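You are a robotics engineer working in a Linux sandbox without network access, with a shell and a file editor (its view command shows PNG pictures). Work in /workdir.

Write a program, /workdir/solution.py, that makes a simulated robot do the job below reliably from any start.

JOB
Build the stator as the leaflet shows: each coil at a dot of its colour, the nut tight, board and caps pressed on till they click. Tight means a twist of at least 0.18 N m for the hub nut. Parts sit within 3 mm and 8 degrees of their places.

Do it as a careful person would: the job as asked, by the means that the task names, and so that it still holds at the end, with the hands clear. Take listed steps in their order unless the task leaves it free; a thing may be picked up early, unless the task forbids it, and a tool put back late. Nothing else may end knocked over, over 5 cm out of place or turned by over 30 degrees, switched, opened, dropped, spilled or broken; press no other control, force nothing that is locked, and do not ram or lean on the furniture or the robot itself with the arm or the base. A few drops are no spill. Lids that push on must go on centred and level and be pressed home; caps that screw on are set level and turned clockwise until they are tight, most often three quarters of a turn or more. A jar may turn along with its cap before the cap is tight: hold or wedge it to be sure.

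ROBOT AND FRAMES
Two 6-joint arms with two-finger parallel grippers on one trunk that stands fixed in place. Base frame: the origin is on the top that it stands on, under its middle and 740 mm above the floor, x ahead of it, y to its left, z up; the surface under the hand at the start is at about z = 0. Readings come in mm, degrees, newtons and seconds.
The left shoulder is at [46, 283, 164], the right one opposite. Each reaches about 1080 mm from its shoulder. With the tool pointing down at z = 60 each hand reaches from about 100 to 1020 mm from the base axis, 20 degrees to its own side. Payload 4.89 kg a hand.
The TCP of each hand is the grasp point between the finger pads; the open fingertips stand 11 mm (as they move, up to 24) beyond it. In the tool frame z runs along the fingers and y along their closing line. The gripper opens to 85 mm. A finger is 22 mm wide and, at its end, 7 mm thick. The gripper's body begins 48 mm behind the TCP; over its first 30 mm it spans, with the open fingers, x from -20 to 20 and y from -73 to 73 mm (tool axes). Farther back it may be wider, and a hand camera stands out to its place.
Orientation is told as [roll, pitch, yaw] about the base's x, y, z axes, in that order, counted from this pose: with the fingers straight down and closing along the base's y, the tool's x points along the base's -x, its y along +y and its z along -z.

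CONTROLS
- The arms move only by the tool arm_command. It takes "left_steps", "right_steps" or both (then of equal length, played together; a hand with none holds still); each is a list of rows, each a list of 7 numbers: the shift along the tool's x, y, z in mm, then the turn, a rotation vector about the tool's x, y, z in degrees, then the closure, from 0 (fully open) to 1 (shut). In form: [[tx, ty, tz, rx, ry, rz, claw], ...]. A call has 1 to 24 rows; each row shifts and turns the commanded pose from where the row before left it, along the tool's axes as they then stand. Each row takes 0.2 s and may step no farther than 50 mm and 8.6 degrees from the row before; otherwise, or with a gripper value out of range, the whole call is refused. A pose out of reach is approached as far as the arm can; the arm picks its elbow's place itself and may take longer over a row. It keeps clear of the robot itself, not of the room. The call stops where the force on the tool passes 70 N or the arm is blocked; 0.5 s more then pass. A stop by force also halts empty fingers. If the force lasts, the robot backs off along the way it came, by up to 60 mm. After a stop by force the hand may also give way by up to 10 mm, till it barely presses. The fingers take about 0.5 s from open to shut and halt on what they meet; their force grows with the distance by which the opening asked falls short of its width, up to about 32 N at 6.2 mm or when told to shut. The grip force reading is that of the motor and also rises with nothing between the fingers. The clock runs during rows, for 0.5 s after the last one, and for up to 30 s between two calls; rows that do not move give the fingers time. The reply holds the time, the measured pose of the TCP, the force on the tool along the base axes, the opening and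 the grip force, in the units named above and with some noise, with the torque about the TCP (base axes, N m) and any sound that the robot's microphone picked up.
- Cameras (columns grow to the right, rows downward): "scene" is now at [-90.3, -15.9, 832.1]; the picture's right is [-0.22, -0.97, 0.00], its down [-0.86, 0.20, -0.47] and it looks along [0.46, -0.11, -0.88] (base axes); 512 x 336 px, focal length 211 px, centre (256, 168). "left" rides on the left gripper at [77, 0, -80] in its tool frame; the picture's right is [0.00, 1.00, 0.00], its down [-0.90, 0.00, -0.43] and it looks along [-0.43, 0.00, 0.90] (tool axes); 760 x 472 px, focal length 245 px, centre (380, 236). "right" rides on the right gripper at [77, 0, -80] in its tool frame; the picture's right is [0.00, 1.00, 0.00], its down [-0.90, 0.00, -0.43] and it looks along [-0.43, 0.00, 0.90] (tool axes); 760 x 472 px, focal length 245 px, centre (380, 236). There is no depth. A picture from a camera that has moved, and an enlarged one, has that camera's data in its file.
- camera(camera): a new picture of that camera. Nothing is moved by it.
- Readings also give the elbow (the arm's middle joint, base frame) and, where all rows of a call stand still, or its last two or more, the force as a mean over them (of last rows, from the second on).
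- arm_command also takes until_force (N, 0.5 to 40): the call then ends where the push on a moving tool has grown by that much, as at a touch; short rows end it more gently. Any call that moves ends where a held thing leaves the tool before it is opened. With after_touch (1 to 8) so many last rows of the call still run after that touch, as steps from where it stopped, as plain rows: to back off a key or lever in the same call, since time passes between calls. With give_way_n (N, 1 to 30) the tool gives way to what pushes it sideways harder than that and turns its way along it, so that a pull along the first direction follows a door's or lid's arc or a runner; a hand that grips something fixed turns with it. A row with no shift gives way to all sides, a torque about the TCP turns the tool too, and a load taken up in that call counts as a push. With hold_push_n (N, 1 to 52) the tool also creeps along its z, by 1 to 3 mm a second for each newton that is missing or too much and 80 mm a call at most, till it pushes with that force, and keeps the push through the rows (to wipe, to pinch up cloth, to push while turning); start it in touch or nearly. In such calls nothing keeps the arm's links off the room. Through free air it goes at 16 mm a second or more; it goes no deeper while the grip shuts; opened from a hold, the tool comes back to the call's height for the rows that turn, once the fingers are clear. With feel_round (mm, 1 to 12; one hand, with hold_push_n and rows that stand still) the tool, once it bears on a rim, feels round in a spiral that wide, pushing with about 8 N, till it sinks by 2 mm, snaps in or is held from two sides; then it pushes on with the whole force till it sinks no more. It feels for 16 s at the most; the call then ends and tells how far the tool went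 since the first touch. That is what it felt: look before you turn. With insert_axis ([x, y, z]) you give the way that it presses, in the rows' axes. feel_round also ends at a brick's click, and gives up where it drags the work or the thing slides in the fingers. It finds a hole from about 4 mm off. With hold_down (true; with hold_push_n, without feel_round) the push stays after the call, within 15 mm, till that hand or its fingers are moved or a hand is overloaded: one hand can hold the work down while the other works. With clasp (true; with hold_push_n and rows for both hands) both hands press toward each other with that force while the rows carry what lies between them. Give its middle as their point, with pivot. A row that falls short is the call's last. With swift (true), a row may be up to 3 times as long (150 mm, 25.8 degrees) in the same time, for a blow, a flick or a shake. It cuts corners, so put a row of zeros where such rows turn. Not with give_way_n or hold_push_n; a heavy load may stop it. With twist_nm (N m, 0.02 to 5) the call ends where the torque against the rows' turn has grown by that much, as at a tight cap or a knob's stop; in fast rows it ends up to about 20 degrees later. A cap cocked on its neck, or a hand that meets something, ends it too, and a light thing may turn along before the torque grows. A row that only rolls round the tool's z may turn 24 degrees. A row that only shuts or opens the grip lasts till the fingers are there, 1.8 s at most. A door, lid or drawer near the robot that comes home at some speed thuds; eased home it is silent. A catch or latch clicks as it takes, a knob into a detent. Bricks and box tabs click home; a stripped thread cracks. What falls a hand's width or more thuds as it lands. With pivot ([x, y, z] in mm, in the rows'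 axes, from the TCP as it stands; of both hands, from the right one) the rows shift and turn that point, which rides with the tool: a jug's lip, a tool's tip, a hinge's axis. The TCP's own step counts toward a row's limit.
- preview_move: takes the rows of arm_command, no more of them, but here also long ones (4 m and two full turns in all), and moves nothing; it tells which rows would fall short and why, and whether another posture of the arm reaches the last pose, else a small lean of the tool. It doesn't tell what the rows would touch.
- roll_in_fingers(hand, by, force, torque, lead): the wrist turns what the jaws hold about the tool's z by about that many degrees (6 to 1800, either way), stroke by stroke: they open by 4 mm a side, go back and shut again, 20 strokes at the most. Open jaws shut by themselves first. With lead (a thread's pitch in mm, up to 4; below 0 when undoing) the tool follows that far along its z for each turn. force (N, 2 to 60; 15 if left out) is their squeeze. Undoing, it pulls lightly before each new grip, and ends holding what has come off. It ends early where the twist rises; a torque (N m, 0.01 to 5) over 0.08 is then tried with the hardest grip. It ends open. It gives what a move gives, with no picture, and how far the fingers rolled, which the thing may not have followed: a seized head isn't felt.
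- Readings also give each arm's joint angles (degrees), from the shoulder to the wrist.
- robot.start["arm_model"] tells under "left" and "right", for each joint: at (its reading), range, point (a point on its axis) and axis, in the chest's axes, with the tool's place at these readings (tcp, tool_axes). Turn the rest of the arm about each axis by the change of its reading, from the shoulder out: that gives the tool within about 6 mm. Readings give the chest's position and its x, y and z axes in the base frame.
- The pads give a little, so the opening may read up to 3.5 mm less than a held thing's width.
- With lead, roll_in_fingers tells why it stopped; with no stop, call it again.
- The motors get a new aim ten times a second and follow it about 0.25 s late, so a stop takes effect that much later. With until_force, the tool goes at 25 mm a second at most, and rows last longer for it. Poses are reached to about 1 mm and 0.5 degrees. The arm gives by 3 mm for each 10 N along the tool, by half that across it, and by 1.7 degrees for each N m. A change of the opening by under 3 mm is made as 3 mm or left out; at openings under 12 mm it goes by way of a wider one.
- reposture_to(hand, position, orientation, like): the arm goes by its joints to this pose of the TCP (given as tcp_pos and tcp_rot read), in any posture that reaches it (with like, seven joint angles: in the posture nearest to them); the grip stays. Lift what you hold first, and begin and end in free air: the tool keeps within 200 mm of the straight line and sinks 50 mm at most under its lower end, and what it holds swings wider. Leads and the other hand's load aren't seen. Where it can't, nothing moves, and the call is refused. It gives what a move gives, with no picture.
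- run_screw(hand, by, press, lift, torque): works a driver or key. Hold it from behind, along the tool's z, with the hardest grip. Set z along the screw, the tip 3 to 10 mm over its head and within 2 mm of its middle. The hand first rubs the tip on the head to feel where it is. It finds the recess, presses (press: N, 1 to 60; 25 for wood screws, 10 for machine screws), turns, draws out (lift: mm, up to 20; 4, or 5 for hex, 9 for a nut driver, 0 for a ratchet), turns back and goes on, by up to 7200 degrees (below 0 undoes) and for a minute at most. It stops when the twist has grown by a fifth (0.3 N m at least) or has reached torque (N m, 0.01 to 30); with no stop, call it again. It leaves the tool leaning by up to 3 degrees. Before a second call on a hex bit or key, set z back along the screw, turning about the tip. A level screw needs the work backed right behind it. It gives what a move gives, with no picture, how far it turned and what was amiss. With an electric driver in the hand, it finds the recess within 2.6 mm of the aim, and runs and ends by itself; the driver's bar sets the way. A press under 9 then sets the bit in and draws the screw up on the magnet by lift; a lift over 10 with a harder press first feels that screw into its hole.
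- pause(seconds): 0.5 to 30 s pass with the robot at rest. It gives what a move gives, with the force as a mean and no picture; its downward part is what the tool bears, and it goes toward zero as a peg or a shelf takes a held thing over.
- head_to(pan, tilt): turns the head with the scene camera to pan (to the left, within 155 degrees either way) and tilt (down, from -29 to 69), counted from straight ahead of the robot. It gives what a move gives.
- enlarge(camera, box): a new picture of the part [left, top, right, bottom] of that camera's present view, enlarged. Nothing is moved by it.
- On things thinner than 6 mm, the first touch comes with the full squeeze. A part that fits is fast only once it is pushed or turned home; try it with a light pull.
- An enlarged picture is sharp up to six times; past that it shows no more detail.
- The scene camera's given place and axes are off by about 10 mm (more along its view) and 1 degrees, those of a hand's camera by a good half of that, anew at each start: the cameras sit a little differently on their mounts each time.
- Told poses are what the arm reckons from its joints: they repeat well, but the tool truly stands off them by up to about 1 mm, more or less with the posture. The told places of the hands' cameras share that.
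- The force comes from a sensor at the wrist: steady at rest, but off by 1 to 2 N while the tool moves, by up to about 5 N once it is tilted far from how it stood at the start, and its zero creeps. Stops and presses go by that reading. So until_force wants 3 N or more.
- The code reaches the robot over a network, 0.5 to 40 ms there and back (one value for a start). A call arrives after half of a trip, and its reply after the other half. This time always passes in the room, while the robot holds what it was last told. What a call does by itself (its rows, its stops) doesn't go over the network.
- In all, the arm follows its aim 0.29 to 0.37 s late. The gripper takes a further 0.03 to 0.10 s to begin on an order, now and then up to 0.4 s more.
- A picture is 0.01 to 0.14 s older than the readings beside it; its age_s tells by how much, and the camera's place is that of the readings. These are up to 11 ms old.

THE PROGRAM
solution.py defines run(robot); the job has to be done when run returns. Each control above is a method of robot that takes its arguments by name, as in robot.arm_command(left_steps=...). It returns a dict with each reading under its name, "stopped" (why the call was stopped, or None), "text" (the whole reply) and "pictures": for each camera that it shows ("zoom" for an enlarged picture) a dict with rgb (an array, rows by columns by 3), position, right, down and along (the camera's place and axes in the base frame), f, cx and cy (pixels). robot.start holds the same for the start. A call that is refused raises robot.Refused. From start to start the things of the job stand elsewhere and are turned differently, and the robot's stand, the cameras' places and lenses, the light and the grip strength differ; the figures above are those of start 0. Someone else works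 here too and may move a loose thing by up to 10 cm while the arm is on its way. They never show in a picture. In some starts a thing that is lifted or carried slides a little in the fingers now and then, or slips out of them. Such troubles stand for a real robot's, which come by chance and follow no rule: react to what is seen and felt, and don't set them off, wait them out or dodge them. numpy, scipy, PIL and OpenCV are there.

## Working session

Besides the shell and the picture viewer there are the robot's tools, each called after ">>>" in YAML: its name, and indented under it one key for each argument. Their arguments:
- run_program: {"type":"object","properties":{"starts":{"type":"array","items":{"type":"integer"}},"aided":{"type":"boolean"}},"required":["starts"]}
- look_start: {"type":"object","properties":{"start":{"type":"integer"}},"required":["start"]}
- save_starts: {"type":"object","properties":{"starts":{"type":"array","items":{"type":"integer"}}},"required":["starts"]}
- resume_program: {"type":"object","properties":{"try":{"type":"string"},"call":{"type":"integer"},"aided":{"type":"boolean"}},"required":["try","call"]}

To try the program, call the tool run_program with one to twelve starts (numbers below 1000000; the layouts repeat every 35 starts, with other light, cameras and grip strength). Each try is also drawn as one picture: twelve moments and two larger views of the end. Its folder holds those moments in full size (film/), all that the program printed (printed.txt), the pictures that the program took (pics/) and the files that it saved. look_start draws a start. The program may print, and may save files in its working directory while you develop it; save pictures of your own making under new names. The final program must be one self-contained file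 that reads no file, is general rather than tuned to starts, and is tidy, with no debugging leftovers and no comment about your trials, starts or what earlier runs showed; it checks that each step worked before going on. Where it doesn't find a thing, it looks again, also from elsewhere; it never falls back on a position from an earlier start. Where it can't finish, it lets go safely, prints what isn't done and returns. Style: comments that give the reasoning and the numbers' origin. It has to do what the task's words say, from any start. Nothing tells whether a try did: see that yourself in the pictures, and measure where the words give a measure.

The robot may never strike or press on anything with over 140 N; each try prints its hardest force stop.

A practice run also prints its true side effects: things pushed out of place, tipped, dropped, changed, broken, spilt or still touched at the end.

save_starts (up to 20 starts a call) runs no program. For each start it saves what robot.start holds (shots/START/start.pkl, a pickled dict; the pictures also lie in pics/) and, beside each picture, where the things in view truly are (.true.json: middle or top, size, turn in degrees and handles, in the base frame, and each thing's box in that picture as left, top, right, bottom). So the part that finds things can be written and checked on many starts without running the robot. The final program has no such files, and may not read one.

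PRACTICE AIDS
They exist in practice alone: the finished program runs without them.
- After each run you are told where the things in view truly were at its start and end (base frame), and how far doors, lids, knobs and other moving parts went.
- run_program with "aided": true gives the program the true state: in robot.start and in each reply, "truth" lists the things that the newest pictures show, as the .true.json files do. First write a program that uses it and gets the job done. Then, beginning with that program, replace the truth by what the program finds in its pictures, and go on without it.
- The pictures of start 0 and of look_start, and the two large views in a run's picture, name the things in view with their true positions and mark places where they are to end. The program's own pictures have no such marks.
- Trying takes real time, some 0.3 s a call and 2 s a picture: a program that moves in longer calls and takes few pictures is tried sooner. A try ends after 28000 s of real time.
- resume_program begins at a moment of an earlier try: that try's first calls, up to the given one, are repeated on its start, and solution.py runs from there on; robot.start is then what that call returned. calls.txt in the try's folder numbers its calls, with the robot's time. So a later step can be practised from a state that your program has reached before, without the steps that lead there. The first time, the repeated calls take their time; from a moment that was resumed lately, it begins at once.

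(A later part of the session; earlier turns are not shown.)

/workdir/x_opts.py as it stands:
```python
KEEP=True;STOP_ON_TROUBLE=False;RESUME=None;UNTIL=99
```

>>> run_program:
  starts: [116,117,118,120,121,138,139,129,131,132,133,137]
  aided: false

```text
start 116: the program ran to its end; ended at 1913 s after 757 calls; force stops 0; side effects: none; picture: runs/033_start116/film.png
truly, at the start (base frame, mm): yellow coil segment middle [253.0, 167.0, 28.0], turned -176.0 degrees; yellow coil segment middle [266.0, -316.0, 28.0], turned -162.0 degrees; green coil segment middle [335.0, 107.0, 28.0], turned -173.0 degrees; green coil segment middle [214.0, -404.0, 28.0], turned -166.0 degrees; blue coil segment middle [270.0, 28.0, 28.0], turned -170.0 degrees; blue coil segment middle [304.0, -451.0, 28.0], turned -163.0 degrees; yellow coil segment middle [343.0, 37.0, 28.0], turned -174.0 degrees; yellow coil segment middle [233.0, -472.0, 28.0], turned -167.0 degrees; green coil segment middle [326.0, 176.0, 28.0], turned -171.0 degrees; green coil segment middle [195.0, -337.0, 28.0], turned -164.0 degrees; blue coil segment middle [261.0, 98.0, 28.0], turned -175.0 degrees; blue coil segment middle [285.0, -384.0, 28.0], turned -161.0 degrees; terminal plate middle [480.0, 45.0, 7.0], turned 67.0 degrees; brass spacer middle [563.0, -417.0, 6.0], turned 65.0 degrees; hall board middle [443.0, 243.0, 7.0], turned 145.0 degrees; yellow terminal cap middle [388.0, -398.0, 7.0], turned -4.0 degrees
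truly, at the end (base frame, mm): yellow coil segment middle [296.0, -170.0, 61.0], turned -151.0 degrees; yellow coil segment middle [411.0, -140.0, 61.0], turned 0.0 degrees; green coil segment middle [319.0, -193.0, 61.0], turned -120.0 degrees; green coil segment middle [349.0, -79.0, 61.0], turned 89.0 degrees; blue coil segment middle [381.0, -193.0, 61.0], turned -60.0 degrees; blue coil segment middle [296.0, -110.0, 61.0], turned 150.0 degrees; yellow coil segment middle [288.0, -140.0, 61.0], turned 180.0 degrees; yellow coil segment middle [403.0, -110.0, 61.0], turned 29.0 degrees; green coil segment middle [349.0, -202.0, 61.0], turned -91.0 degrees; green coil segment middle [381.0, -87.0, 61.0], turned 60.0 degrees; blue coil segment middle [319.0, -87.0, 61.0], turned 120.0 degrees; blue coil segment middle [403.0, -170.0, 61.0], turned -30.0 degrees; terminal plate middle [350.0, -140.0, 80.0], turned -180.0 degrees; brass spacer middle [350.0, -141.0, 93.0], turned 97.0 degrees; hall board middle [381.0, -140.0, 83.0], turned 179.0 degrees; yellow terminal cap middle [329.0, -111.0, 87.0], turned 144.0 degrees
[139] the fingers shut to 28 mm on the yellow coil
[481] the fingers shut to 14 mm on the blue cap
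[757] The stator is built.

start 117: the program ran to its end; ended at 1463 s after 562 calls; force stops 0; side effects: none; picture: runs/033_start117/film.png
truly, at the start (base frame, mm): yellow coil segment middle [225.0, 312.0, 28.0], turned 167.0 degrees; yellow coil segment middle [320.0, -246.0, 28.0], turned 173.0 degrees; green coil segment middle [286.0, 230.0, 28.0], turned 170.0 degrees; green coil segment middle [236.0, -304.0, 28.0], turned 169.0 degrees; blue coil segment middle [201.0, 174.0, 28.0], turned 173.0 degrees; blue coil segment middle [298.0, -384.0, 28.0], turned 172.0 degrees; yellow coil segment middle [274.0, 161.0, 28.0], turned 169.0 degrees; yellow coil segment middle [225.0, -373.0, 28.0], turned 168.0 degrees; green coil segment middle [298.0, 299.0, 28.0], turned 172.0 degrees; green coil segment middle [247.0, -234.0, 28.0], turned 171.0 degrees; blue coil segment middle [213.0, 243.0, 28.0], turned 168.0 degrees; blue coil segment middle [309.0, -315.0, 28.0], turned 174.0 degrees; terminal plate middle [449.0, 150.0, 7.0], turned -175.0 degrees; brass spacer middle [471.0, -334.0, 6.0], turned -108.0 degrees; hall board middle [514.0, 320.0, 7.0], turned -88.0 degrees; yellow terminal cap middle [430.0, -284.0, 7.0], turned -136.0 degrees
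truly, at the end (base frame, mm): yellow coil segment middle [411.0, -42.0, 61.0], turned -2.0 degrees; yellow coil segment middle [288.0, -38.0, 61.0], turned 178.0 degrees; green coil segment middle [382.0, 12.0, 61.0], turned 58.0 degrees; green coil segment middle [348.0, -101.0, 61.0], turned -91.0 degrees; blue coil segment middle [379.0, -94.0, 61.0], turned -61.0 degrees; blue coil segment middle [320.0, 14.0, 61.0], turned 118.0 degrees; yellow coil segment middle [296.0, -69.0, 61.0], turned -152.0 degrees; yellow coil segment middle [405.0, -11.0, 61.0], turned 28.0 degrees; green coil segment middle [352.0, 21.0, 61.0], turned 89.0 degrees; green coil segment middle [318.0, -93.0, 61.0], turned -122.0 degrees; blue coil segment middle [298.0, -8.0, 61.0], turned 148.0 degrees; blue coil segment middle [402.0, -72.0, 61.0], turned -32.0 degrees; terminal plate middle [350.0, -40.0, 80.0], turned 179.0 degrees; brass spacer middle [350.0, -40.0, 93.0], turned -95.0 degrees; hall board middle [381.0, -41.0, 83.0], turned 179.0 degrees; yellow terminal cap middle [330.0, -10.0, 87.0], turned -105.0 degrees
[562] The stator is built.

start 118: the program ran to its end; ended at 1285 s after 506 calls; force stops 0; side effects: none; picture: runs/033_start118/film.png
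truly, at the start (base frame, mm): yellow coil segment middle [207.0, 202.0, 28.0], turned 157.0 degrees; yellow coil segment middle [341.0, -328.0, 28.0], turned -173.0 degrees; green coil segment middle [252.0, 111.0, 28.0], turned 160.0 degrees; green coil segment middle [272.0, -403.0, 28.0], turned -177.0 degrees; blue coil segment middle [159.0, 71.0, 28.0], turned 163.0 degrees; blue coil segment middle [352.0, -467.0, 28.0], turned -174.0 degrees; yellow coil segment middle [228.0, 45.0, 28.0], turned 159.0 degrees; green coil segment middle [277.0, 176.0, 28.0], turned 162.0 degrees; green coil segment middle [267.0, -334.0, 28.0], turned -175.0 degrees; blue coil segment middle [183.0, 136.0, 28.0], turned 158.0 degrees; blue coil segment middle [346.0, -397.0, 28.0], turned -172.0 degrees; terminal plate middle [424.0, 54.0, 7.0], turned -98.0 degrees; brass spacer middle [485.0, -171.0, 6.0], turned -2.0 degrees; hall board middle [566.0, 150.0, 7.0], turned -82.0 degrees; yellow terminal cap middle [504.0, -263.0, 7.0], turned 58.0 degrees; green terminal cap middle [432.0, -271.0, 11.0], turned -122.0 degrees
truly, at the end (base frame, mm): yellow coil segment middle [411.0, -141.0, 61.0], turned -2.0 degrees; yellow coil segment middle [296.0, -169.0, 61.0], turned -152.0 degrees; green coil segment middle [318.0, -193.0, 61.0], turned -122.0 degrees; green coil segment middle [352.0, -79.0, 61.0], turned 87.0 degrees; blue coil segment middle [379.0, -194.0, 61.0], turned -62.0 degrees; blue coil segment middle [298.0, -108.0, 61.0], turned 148.0 degrees; yellow coil segment middle [289.0, -138.0, 61.0], turned 178.0 degrees; yellow coil segment middle [404.0, -111.0, 61.0], turned 28.0 degrees; green coil segment middle [348.0, -201.0, 61.0], turned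 -91.0 degrees; green coil segment middle [382.0, -88.0, 61.0], turned 59.0 degrees; blue coil segment middle [320.0, -86.0, 61.0], turned 119.0 degrees; blue coil segment middle [403.0, -172.0, 61.0], turned -31.0 degrees; terminal plate middle [350.0, -140.0, 80.0], turned 179.0 degrees; brass spacer middle [350.0, -140.0, 93.0], turned -125.0 degrees; hall board middle [381.0, -141.0, 83.0], turned 179.0 degrees; yellow terminal cap middle [330.0, -110.0, 87.0], turned -110.0 degrees
[506] The stator is built.

start 120: the program ran to its end; ended at 1486 s after 587 calls; force stops 0; side effects: none; picture: runs/033_start120/film.png
truly, at the start (base frame, mm): yellow coil segment middle [225.0, 193.0, 28.0], turned 149.0 degrees; yellow coil segment middle [298.0, -317.0, 28.0], turned -172.0 degrees; green coil segment middle [258.0, 96.0, 28.0], turned 152.0 degrees; green coil segment middle [231.0, -394.0, 28.0], turned -176.0 degrees; blue coil segment middle [160.0, 69.0, 28.0], turned 155.0 degrees; blue coil segment middle [312.0, -456.0, 28.0], turned -173.0 degrees; yellow coil segment middle [225.0, 34.0, 28.0], turned 151.0 degrees; yellow coil segment middle [239.0, -464.0, 28.0], turned -177.0 degrees; green coil segment middle [291.0, 158.0, 28.0], turned 154.0 degrees; green coil segment middle [224.0, -324.0, 28.0], turned -174.0 degrees; blue coil segment middle [193.0, 131.0, 28.0], turned 150.0 degrees; blue coil segment middle [305.0, -386.0, 28.0], turned -171.0 degrees; terminal plate middle [445.0, 12.0, 7.0], turned -51.0 degrees; brass spacer middle [413.0, -324.0, 6.0], turned -126.0 degrees; hall board middle [518.0, 165.0, 7.0], turned -24.0 degrees; yellow terminal cap middle [462.0, -392.0, 7.0], turned 161.0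 degrees
truly, at the end (base frame, mm): yellow coil segment middle [288.0, -140.0, 61.0], turned -180.0 degrees; yellow coil segment middle [411.0, -140.0, 61.0], turned 0.0 degrees; green coil segment middle [320.0, -194.0, 61.0], turned -120.0 degrees; green coil segment middle [350.0, -78.0, 61.0], turned 90.0 degrees; blue coil segment middle [381.0, -194.0, 61.0], turned -59.0 degrees; blue coil segment middle [296.0, -110.0, 61.0], turned 150.0 degrees; yellow coil segment middle [296.0, -171.0, 61.0], turned -150.0 degrees; yellow coil segment middle [403.0, -109.0, 61.0], turned 30.0 degrees; green coil segment middle [350.0, -202.0, 61.0], turned -90.0 degrees; green coil segment middle [380.0, -87.0, 61.0], turned 60.0 degrees; blue coil segment middle [319.0, -87.0, 61.0], turned 120.0 degrees; blue coil segment middle [403.0, -171.0, 61.0], turned -30.0 degrees; terminal plate middle [350.0, -140.0, 80.0], turned -180.0 degrees; brass spacer middle [350.0, -140.0, 93.0], turned -95.0 degrees; hall board middle [381.0, -140.0, 83.0], turned -180.0 degrees; yellow terminal cap middle [329.0, -111.0, 87.0], turned -45.0 degrees
[432] the fingers shut to 6 mm on the blue cap
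[587] The stator is built.

start 121: the program ran to its end; ended at 1385 s after 554 calls; force stops 0; side effects: none; picture: runs/033_start121/film.png
truly, at the start (base frame, mm): yellow coil segment middle [228.0, 214.0, 28.0], turned 159.0 degrees; yellow coil segment middle [302.0, -323.0, 28.0], turned -175.0 degrees; green coil segment middle [276.0, 124.0, 28.0], turned 162.0 degrees; green coil segment middle [232.0, -397.0, 28.0], turned -179.0 degrees; blue coil segment middle [184.0, 81.0, 28.0], turned 165.0 degrees; yellow coil segment middle [255.0, 58.0, 28.0], turned 161.0 degrees; green coil segment middle [298.0, 191.0, 28.0], turned 164.0 degrees; green coil segment middle [228.0, -327.0, 28.0], turned -177.0 degrees; blue coil segment middle [206.0, 147.0, 28.0], turned 160.0 degrees; blue coil segment middle [306.0, -393.0, 28.0], turned -174.0 degrees; terminal plate middle [449.0, 95.0, 7.0], turned 5.0 degrees; hall board middle [410.0, 242.0, 7.0], turned -101.0 degrees; yellow terminal cap middle [453.0, -375.0, 11.0], turned -76.0 degrees; green terminal cap middle [502.0, -201.0, 7.0], turned 85.0 degrees; blue terminal cap middle [502.0, -296.0, 7.0], turned -102.0 degrees; hub nut middle [509.0, -389.0, 6.0], turned -101.0 degrees
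truly, at the end (base frame, mm): yellow coil segment middle [411.0, -141.0, 61.0], turned -1.0 degrees; yellow coil segment middle [296.0, -169.0, 61.0], turned -151.0 degrees; green coil segment middle [318.0, -192.0, 61.0], turned -121.0 degrees; green coil segment middle [352.0, -79.0, 61.0], turned 89.0 degrees; blue coil segment middle [379.0, -194.0, 61.0], turned -61.0 degrees; blue coil segment middle [298.0, -108.0, 61.0], turned 149.0 degrees; yellow coil segment middle [288.0, -139.0, 61.0], turned 180.0 degrees; yellow coil segment middle [404.0, -110.0, 61.0], turned 29.0 degrees; green coil segment middle [348.0, -202.0, 61.0], turned -92.0 degrees; green coil segment middle [382.0, -88.0, 61.0], turned 58.0 degrees; blue coil segment middle [320.0, -86.0, 61.0], turned 118.0 degrees; blue coil segment middle [402.0, -172.0, 61.0], turned -32.0 degrees; terminal plate middle [350.0, -140.0, 80.0], turned 179.0 degrees; brass spacer middle [350.0, -140.0, 93.0], turned -22.0 degrees; hall board middle [381.0, -141.0, 83.0], turned 179.0 degrees; yellow terminal cap middle [330.0, -110.0, 87.0], turned -62.0 degrees
[416] the fingers shut to 13 mm on the hall board
[554] The stator is built.

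start 138: the program ran to its end; ended at 1538 s after 577 calls; force stops 0; side effects: none; picture: runs/033_start138/film.png
truly, at the start (base frame, mm): yellow coil segment middle [234.0, 304.0, 28.0], turned 161.0 degrees; yellow coil segment middle [259.0, -236.0, 28.0], turned -153.0 degrees; green coil segment middle [286.0, 217.0, 28.0], turned 164.0 degrees; green coil segment middle [222.0, -331.0, 28.0], turned -157.0 degrees; blue coil segment middle [195.0, 170.0, 28.0], turned 167.0 degrees; blue coil segment middle [319.0, -363.0, 28.0], turned -154.0 degrees; yellow coil segment middle [267.0, 149.0, 28.0], turned 163.0 degrees; yellow coil segment middle [252.0, -395.0, 28.0], turned -158.0 degrees; green coil segment middle [305.0, 284.0, 28.0], turned 166.0 degrees; green coil segment middle [192.0, -268.0, 28.0], turned -155.0 degrees; blue coil segment middle [215.0, 237.0, 28.0], turned 162.0 degrees; blue coil segment middle [289.0, -300.0, 28.0], turned -152.0 degrees; terminal plate middle [467.0, 131.0, 7.0], turned 162.0 degrees; brass spacer middle [476.0, -8.0, 6.0], turned 30.0 degrees; hall board middle [609.0, 199.0, 7.0], turned 70.0 degrees; yellow terminal cap middle [501.0, -245.0, 7.0], turned -173.0 degrees
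truly, at the end (base frame, mm): yellow coil segment middle [411.0, -40.0, 61.0], turned 0.0 degrees; yellow coil segment middle [289.0, -39.0, 61.0], turned 180.0 degrees; green coil segment middle [381.0, 13.0, 61.0], turned 60.0 degrees; green coil segment middle [350.0, -102.0, 61.0], turned -90.0 degrees; blue coil segment middle [380.0, -94.0, 61.0], turned -60.0 degrees; blue coil segment middle [320.0, 14.0, 61.0], turned 119.0 degrees; yellow coil segment middle [296.0, -71.0, 61.0], turned -149.0 degrees; yellow coil segment middle [403.0, -10.0, 61.0], turned 30.0 degrees; green coil segment middle [350.0, 22.0, 61.0], turned 89.0 degrees; green coil segment middle [319.0, -93.0, 61.0], turned -120.0 degrees; blue coil segment middle [297.0, -9.0, 61.0], turned 150.0 degrees; blue coil segment middle [403.0, -72.0, 61.0], turned -30.0 degrees; terminal plate middle [350.0, -40.0, 80.0], turned 179.0 degrees; brass spacer middle [350.0, -40.0, 93.0], turned 14.0 degrees; hall board middle [381.0, -40.0, 83.0], turned 179.0 degrees; yellow terminal cap middle [330.0, -10.0, 87.0], turned 161.0 degrees
[577] The stator is built.

start 139: the program ran to its end; ended at 1459 s after 589 calls; force stops 0; side effects: none; picture: runs/033_start139/film.png
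truly, at the start (base frame, mm): yellow coil segment middle [247.0, 209.0, 28.0], turned 175.0 degrees; yellow coil segment middle [350.0, -354.0, 28.0], turned 161.0 degrees; green coil segment middle [319.0, 137.0, 28.0], turned 178.0 degrees; green coil segment middle [255.0, -392.0, 28.0], turned 157.0 degrees; blue coil segment middle [242.0, 70.0, 28.0], turned -179.0 degrees; blue coil segment middle [299.0, -484.0, 28.0], turned 160.0 degrees; yellow coil segment middle [316.0, 67.0, 28.0], turned 177.0 degrees; yellow coil segment middle [230.0, -458.0, 28.0], turned 156.0 degrees; green coil segment middle [321.0, 207.0, 28.0], turned 180.0 degrees; green coil segment middle [281.0, -327.0, 28.0], turned 159.0 degrees; blue coil segment middle [245.0, 139.0, 28.0], turned 176.0 degrees; blue coil segment middle [324.0, -419.0, 28.0], turned 162.0 degrees; terminal plate middle [470.0, 29.0, 7.0], turned -170.0 degrees; brass spacer middle [471.0, -358.0, 6.0], turned 112.0 degrees; hall board middle [415.0, 128.0, 7.0], turned 56.0 degrees; yellow terminal cap middle [470.0, -543.0, 7.0], turned -26.0 degrees
truly, at the end (base frame, mm): yellow coil segment middle [411.0, -140.0, 61.0], turned 1.0 degrees; yellow coil segment middle [288.0, -141.0, 61.0], turned -180.0 degrees; green coil segment middle [320.0, -194.0, 61.0], turned -120.0 degrees; green coil segment middle [350.0, -79.0, 61.0], turned 90.0 degrees; blue coil segment middle [380.0, -194.0, 61.0], turned -60.0 degrees; blue coil segment middle [296.0, -110.0, 61.0], turned 150.0 degrees; yellow coil segment middle [297.0, -171.0, 61.0], turned -150.0 degrees; yellow coil segment middle [403.0, -110.0, 61.0], turned 30.0 degrees; green coil segment middle [350.0, -202.0, 61.0], turned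 -89.0 degrees; green coil segment middle [380.0, -87.0, 61.0], turned 60.0 degrees; blue coil segment middle [319.0, -87.0, 61.0], turned 120.0 degrees; blue coil segment middle [403.0, -171.0, 61.0], turned -30.0 degrees; terminal plate middle [350.0, -140.0, 80.0], turned 180.0 degrees; hall board middle [381.0, -140.0, 83.0], turned -180.0 degrees; yellow terminal cap middle [330.0, -111.0, 87.0], turned -117.0 degrees; green terminal cap middle [314.0, -140.0, 87.0], turned -31.0 degrees
[563] the fingers shut to 6 mm on the yellow cap
[589] The stator is built.

start 129: the program ran to its end; ended at 1606 s after 613 calls; force stops 0; side effects: none; picture: runs/033_start129/film.png
truly, at the start (base frame, mm): yellow coil segment middle [259.0, 327.0, 28.0], turned 175.0 degrees; yellow coil segment middle [282.0, -172.0, 28.0], turned -180.0 degrees; green coil segment middle [331.0, 254.0, 28.0], turned 178.0 degrees; green coil segment middle [206.0, -240.0, 28.0], turned 176.0 degrees; blue coil segment middle [254.0, 187.0, 28.0], turned -179.0 degrees; blue coil segment middle [278.0, -312.0, 28.0], turned 179.0 degrees; yellow coil segment middle [328.0, 184.0, 28.0], turned 177.0 degrees; yellow coil segment middle [204.0, -310.0, 28.0], turned 175.0 degrees; green coil segment middle [333.0, 324.0, 28.0], turned 180.0 degrees; green coil segment middle [208.0, -170.0, 28.0], turned 178.0 degrees; blue coil segment middle [257.0, 257.0, 28.0], turned 176.0 degrees; blue coil segment middle [280.0, -242.0, 28.0], turned -179.0 degrees; terminal plate middle [488.0, 199.0, 7.0], turned 95.0 degrees; hall board middle [442.0, 293.0, 7.0], turned 128.0 degrees; yellow terminal cap middle [407.0, -314.0, 7.0], turned 20.0 degrees; green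 terminal cap middle [533.0, 57.0, 7.0], turned -121.0 degrees
truly, at the end (base frame, mm): yellow coil segment middle [411.0, 10.0, 61.0], turned 0.0 degrees; yellow coil segment middle [289.0, 9.0, 61.0], turned -180.0 degrees; green coil segment middle [381.0, 63.0, 61.0], turned 60.0 degrees; green coil segment middle [350.0, -52.0, 61.0], turned -90.0 degrees; blue coil segment middle [380.0, -44.0, 61.0], turned -60.0 degrees; blue coil segment middle [319.0, 63.0, 61.0], turned 120.0 degrees; yellow coil segment middle [297.0, -21.0, 61.0], turned -150.0 degrees; yellow coil segment middle [403.0, 40.0, 61.0], turned 30.0 degrees; green coil segment middle [349.0, 71.0, 61.0], turned 90.0 degrees; green coil segment middle [319.0, -43.0, 61.0], turned -120.0 degrees; blue coil segment middle [296.0, 40.0, 61.0], turned 151.0 degrees; blue coil segment middle [403.0, -21.0, 61.0], turned -30.0 degrees; terminal plate middle [350.0, 10.0, 80.0], turned 180.0 degrees; brass spacer middle [350.0, 9.0, 93.0], turned -122.0 degrees; hall board middle [381.0, 10.0, 83.0], turned -180.0 degrees; yellow terminal cap middle [329.0, 39.0, 87.0], turned 92.0 degrees
[335] the fingers were stopped on the way to the terminal plate
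[613] The stator is built.

start 131: the program ran to its end; ended at 1654 s after 608 calls; force stops 0; side effects: none; picture: runs/033_start131/film.png
truly, at the start (base frame, mm): yellow coil segment middle [194.0, 182.0, 28.0], turned 170.0 degrees; yellow coil segment middle [327.0, -347.0, 28.0], turned 162.0 degrees; green coil segment middle [260.0, 104.0, 28.0], turned 173.0 degrees; green coil segment middle [234.0, -389.0, 28.0], turned 158.0 degrees; blue coil segment middle [178.0, 43.0, 28.0], turned 176.0 degrees; yellow coil segment middle [252.0, 34.0, 28.0], turned 172.0 degrees; green coil segment middle [268.0, 173.0, 28.0], turned 175.0 degrees; green coil segment middle [257.0, -323.0, 28.0], turned 160.0 degrees; blue coil segment middle [186.0, 112.0, 28.0], turned 171.0 degrees; blue coil segment middle [303.0, -413.0, 28.0], turned 163.0 degrees; terminal plate middle [414.0, 75.0, 7.0], turned -3.0 degrees; hall board middle [462.0, 286.0, 7.0], turned 55.0 degrees; yellow terminal cap middle [465.0, -397.0, 7.0], turned -104.0 degrees; green terminal cap middle [454.0, -194.0, 7.0], turned 118.0 degrees; blue terminal cap middle [405.0, -320.0, 11.0], turned -112.0 degrees; hub nut middle [463.0, -286.0, 6.0], turned -58.0 degrees
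truly, at the end (base frame, mm): yellow coil segment middle [288.0, -139.0, 61.0], turned 179.0 degrees; yellow coil segment middle [411.0, -140.0, 61.0], turned -1.0 degrees; green coil segment middle [319.0, -193.0, 61.0], turned -120.0 degrees; green coil segment middle [350.0, -79.0, 61.0], turned 90.0 degrees; blue coil segment middle [380.0, -193.0, 61.0], turned -60.0 degrees; blue coil segment middle [296.0, -110.0, 61.0], turned 150.0 degrees; yellow coil segment middle [297.0, -170.0, 61.0], turned -150.0 degrees; yellow coil segment middle [403.0, -109.0, 61.0], turned 29.0 degrees; green coil segment middle [350.0, -201.0, 61.0], turned -90.0 degrees; green coil segment middle [380.0, -86.0, 61.0], turned 60.0 degrees; blue coil segment middle [318.0, -87.0, 61.0], turned 120.0 degrees; blue coil segment middle [403.0, -171.0, 61.0], turned -30.0 degrees; terminal plate middle [349.0, -140.0, 80.0], turned -180.0 degrees; brass spacer middle [350.0, -140.0, 93.0], turned -32.0 degrees; hall board middle [380.0, -140.0, 83.0], turned 180.0 degrees; yellow terminal cap middle [329.0, -111.0, 87.0], turned -108.0 degrees
[121] the yellow coil has left the fingers
[379] the fingers shut to 21 mm on the terminal plate
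[608] The stator is built.

start 132: the program ran to its end; ended at 1542 s after 602 calls; force stops 0; side effects: none; picture: runs/033_start132/film.png
truly, at the start (base frame, mm): yellow coil segment middle [166.0, 212.0, 28.0], turned -171.0 degrees; yellow coil segment middle [298.0, -270.0, 28.0], turned -174.0 degrees; green coil segment middle [253.0, 159.0, 28.0], turned -168.0 degrees; green coil segment middle [229.0, -345.0, 28.0], turned -178.0 degrees; blue coil segment middle [195.0, 75.0, 28.0], turned -165.0 degrees; blue coil segment middle [308.0, -410.0, 28.0], turned -175.0 degrees; yellow coil segment middle [267.0, 90.0, 28.0], turned -169.0 degrees; yellow coil segment middle [234.0, -415.0, 28.0], turned -179.0 degrees; green coil segment middle [238.0, 228.0, 28.0], turned -166.0 degrees; green coil segment middle [224.0, -275.0, 28.0], turned -176.0 degrees; blue coil segment middle [180.0, 144.0, 28.0], turned -170.0 degrees; blue coil segment middle [303.0, -340.0, 28.0], turned -173.0 degrees; terminal plate middle [397.0, 111.0, 7.0], turned -163.0 degrees; brass spacer middle [521.0, -88.0, 6.0], turned -121.0 degrees; hall board middle [503.0, 158.0, 7.0], turned -124.0 degrees; yellow terminal cap middle [559.0, -373.0, 7.0], turned -92.0 degrees
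truly, at the end (base frame, mm): yellow coil segment middle [411.0, -91.0, 61.0], turned -2.0 degrees; yellow coil segment middle [289.0, -88.0, 61.0], turned 178.0 degrees; green coil segment middle [382.0, -37.0, 61.0], turned 58.0 degrees; green coil segment middle [348.0, -151.0, 61.0], turned -93.0 degrees; blue coil segment middle [379.0, -145.0, 61.0], turned -62.0 degrees; blue coil segment middle [297.0, -59.0, 61.0], turned 149.0 degrees; yellow coil segment middle [296.0, -119.0, 61.0], turned -152.0 degrees; yellow coil segment middle [404.0, -61.0, 61.0], turned 28.0 degrees; green coil segment middle [352.0, -29.0, 61.0], turned 89.0 degrees; green coil segment middle [317.0, -143.0, 61.0], turned -122.0 degrees; blue coil segment middle [320.0, -36.0, 61.0], turned 118.0 degrees; blue coil segment middle [402.0, -122.0, 61.0], turned -31.0 degrees; terminal plate middle [350.0, -90.0, 80.0], turned 179.0 degrees; brass spacer middle [350.0, -90.0, 93.0], turned -141.0 degrees; hall board middle [381.0, -91.0, 83.0], turned 178.0 degrees; yellow terminal cap middle [330.0, -60.0, 87.0], turned -160.0 degrees
[421] the blue cap has left the fingers
[602] The stator is built.

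start 133: the program ran to its end; ended at 1524 s after 580 calls; force stops 0; side effects: none; picture: runs/033_start133/film.png
truly, at the start (base frame, mm): yellow coil segment middle [210.0, 333.0, 28.0], turned -173.0 degrees; yellow coil segment middle [298.0, -168.0, 28.0], turned -177.0 degrees; green coil segment middle [294.0, 276.0, 28.0], turned -170.0 degrees; green coil segment middle [225.0, -239.0, 28.0], turned 179.0 degrees; blue coil segment middle [233.0, 195.0, 28.0], turned -167.0 degrees; blue coil segment middle [300.0, -308.0, 28.0], turned -178.0 degrees; yellow coil segment middle [306.0, 207.0, 28.0], turned -171.0 degrees; yellow coil segment middle [226.0, -309.0, 28.0], turned 178.0 degrees; green coil segment middle [283.0, 345.0, 28.0], turned -168.0 degrees; green coil segment middle [224.0, -169.0, 28.0], turned -179.0 degrees; blue coil segment middle [222.0, 264.0, 28.0], turned -172.0 degrees; blue coil segment middle [299.0, -238.0, 28.0], turned -176.0 degrees; terminal plate middle [517.0, 321.0, 7.0], turned 85.0 degrees; brass spacer middle [135.0, -226.0, 6.0], turned -32.0 degrees; hall board middle [420.0, 225.0, 7.0], turned 144.0 degrees; yellow terminal cap middle [426.0, -134.0, 7.0], turned 168.0 degrees
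truly, at the end (base frame, mm): yellow coil segment middle [361.0, 9.0, 61.0], turned -1.0 degrees; yellow coil segment middle [239.0, 11.0, 61.0], turned 179.0 degrees; green coil segment middle [331.0, 63.0, 61.0], turned 59.0 degrees; green coil segment middle [299.0, -51.0, 61.0], turned -90.0 degrees; blue coil segment middle [330.0, -44.0, 61.0], turned -60.0 degrees; blue coil segment middle [269.0, 64.0, 61.0], turned 120.0 degrees; yellow coil segment middle [246.0, -20.0, 61.0], turned -151.0 degrees; yellow coil segment middle [354.0, 39.0, 61.0], turned 29.0 degrees; green coil segment middle [301.0, 71.0, 61.0], turned 89.0 degrees; green coil segment middle [269.0, -43.0, 61.0], turned -120.0 degrees; blue coil segment middle [246.0, 41.0, 61.0], turned 151.0 degrees; blue coil segment middle [353.0, -21.0, 61.0], turned -30.0 degrees; terminal plate middle [300.0, 10.0, 80.0], turned 179.0 degrees; brass spacer middle [300.0, 10.0, 93.0], turned -2.0 degrees; hall board middle [331.0, 9.0, 83.0], turned 180.0 degrees; yellow terminal cap middle [279.0, 39.0, 87.0], turned -89.0 degrees
[580] The stator is built.

start 137: the program ran to its end; ended at 1592 s after 611 calls; force stops 0; side effects: none; picture: runs/033_start137/film.png
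truly, at the start (base frame, mm): yellow coil segment middle [335.0, -281.0, 28.0], turned -19.0 degrees; yellow coil segment middle [269.0, 219.0, 28.0], turned 14.0 degrees; green coil segment middle [283.0, -193.0, 28.0], turned -16.0 degrees; green coil segment middle [327.0, 302.0, 28.0], turned 10.0 degrees; blue coil segment middle [374.0, -147.0, 28.0], turned -13.0 degrees; blue coil segment middle [240.0, 356.0, 28.0], turned 13.0 degrees; yellow coil segment middle [303.0, -126.0, 28.0], turned -17.0 degrees; yellow coil segment middle [313.0, 371.0, 28.0], turned 9.0 degrees; green coil segment middle [264.0, -260.0, 28.0], turned -14.0 degrees; green coil segment middle [342.0, 234.0, 28.0], turned 12.0 degrees; blue coil segment middle [354.0, -214.0, 28.0], turned -18.0 degrees; blue coil segment middle [255.0, 287.0, 28.0], turned 15.0 degrees; terminal plate middle [28.0, -154.0, 7.0], turned 93.0 degrees; hall board middle [-58.0, -320.0, 7.0], turned 175.0 degrees; stator hub middle [150.0, 40.0, 63.0], turned 0.0 degrees; segment tray middle [321.0, -204.0, 9.0], turned 74.0 degrees
truly, at the end (base frame, mm): yellow coil segment middle [89.0, 41.0, 61.0], turned 179.0 degrees; yellow coil segment middle [211.0, 39.0, 61.0], turned -1.0 degrees; green coil segment middle [182.0, 93.0, 61.0], turned 59.0 degrees; green coil segment middle [118.0, -13.0, 61.0], turned -121.0 degrees; blue coil segment middle [120.0, 95.0, 61.0], turned 118.0 degrees; blue coil segment middle [203.0, 9.0, 61.0], turned -31.0 degrees; yellow coil segment middle [204.0, 70.0, 61.0], turned 29.0 degrees; yellow coil segment middle [96.0, 11.0, 61.0], turned -151.0 degrees; green coil segment middle [149.0, -21.0, 61.0], turned -91.0 degrees; green coil segment middle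 [151.0, 102.0, 61.0], turned 91.0 degrees; blue coil segment middle [97.0, 72.0, 61.0], turned 149.0 degrees; blue coil segment middle [179.0, -14.0, 61.0], turned -61.0 degrees; terminal plate middle [150.0, 40.0, 80.0], turned -1.0 degrees; brass spacer middle [150.0, 40.0, 93.0], turned 154.0 degrees; hall board middle [119.0, 41.0, 83.0], turned -1.0 degrees; yellow terminal cap middle [170.0, 11.0, 87.0], turned -44.0 degrees
[437] the fingers shut to 6 mm on the blue cap
[611] The stator is built.
```

```bash
cd /workdir; ls -la src; cat build.sh; cat opts.sh; wc -l src/*
```

```text
total 140
drwxr-xr-x 2 agent agent  4096 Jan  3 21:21 .
drwxr-xr-x 8 agent agent  4096 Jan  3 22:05 ..
-rw-r--r-- 1 agent agent  3256 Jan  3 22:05 10_head.py
-rw-r--r-- 1 agent agent    29 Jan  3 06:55 15_log.py
-rw-r--r-- 1 agent agent  9551 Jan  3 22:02 20_shapes.py
-rw-r--r-- 1 agent agent 10850 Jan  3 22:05 25_kinds.py
-rw-r--r-- 1 agent agent 14362 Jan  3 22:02 30_view.py
-rw-r--r-- 1 agent agent  7755 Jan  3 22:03 35_fixtures.py
-rw-r--r-- 1 agent agent  7204 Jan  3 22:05 37_parts.py
-rw-r--r-- 1 agent agent  7726 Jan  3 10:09 40_body.py
-rw-r--r-- 1 agent agent  8417 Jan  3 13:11 50_room.py
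-rw-r--r-- 1 agent agent  7828 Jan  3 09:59 60_arm.py
-rw-r--r-- 1 agent agent 15171 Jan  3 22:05 70_workplace.py
-rw-r--r-- 1 agent agent 24327 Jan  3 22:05 80_builder.py
#!/bin/bash
cd /workdir; cat src/*.py > lib.py; if [ -n "$1" ]; then cat lib.py "$@" > solution.py; else cp lib.py solution.py; fi
#!/bin/bash
# opts.sh [run state] [UNTIL] [STOP]
cd /workdir
if [ -n "$1" ] && [ "$1" != - ]; then R="'/workdir/runs/$1/states/$2.pkl'"; python -c "import pickle;print('call',pickle.load(open($R,'rb'))['n'])"; else R=None; fi
echo "KEEP=True;STOP_ON_TROUBLE=${4:-True};RESUME=$R;UNTIL=${3:-99}" > x_opts.py
./build.sh x_dev.py
   107 src/10_head.py
     4 src/15_log.py
   180 src/20_shapes.py
   222 src/25_kinds.py
   280 src/30_view.py
   141 src/35_fixtures.py
   127 src/37_parts.py
   144 src/40_body.py
   167 src/50_room.py
   152 src/60_arm.py
   264 src/70_workplace.py
   466 src/80_builder.py
  2254 total
```

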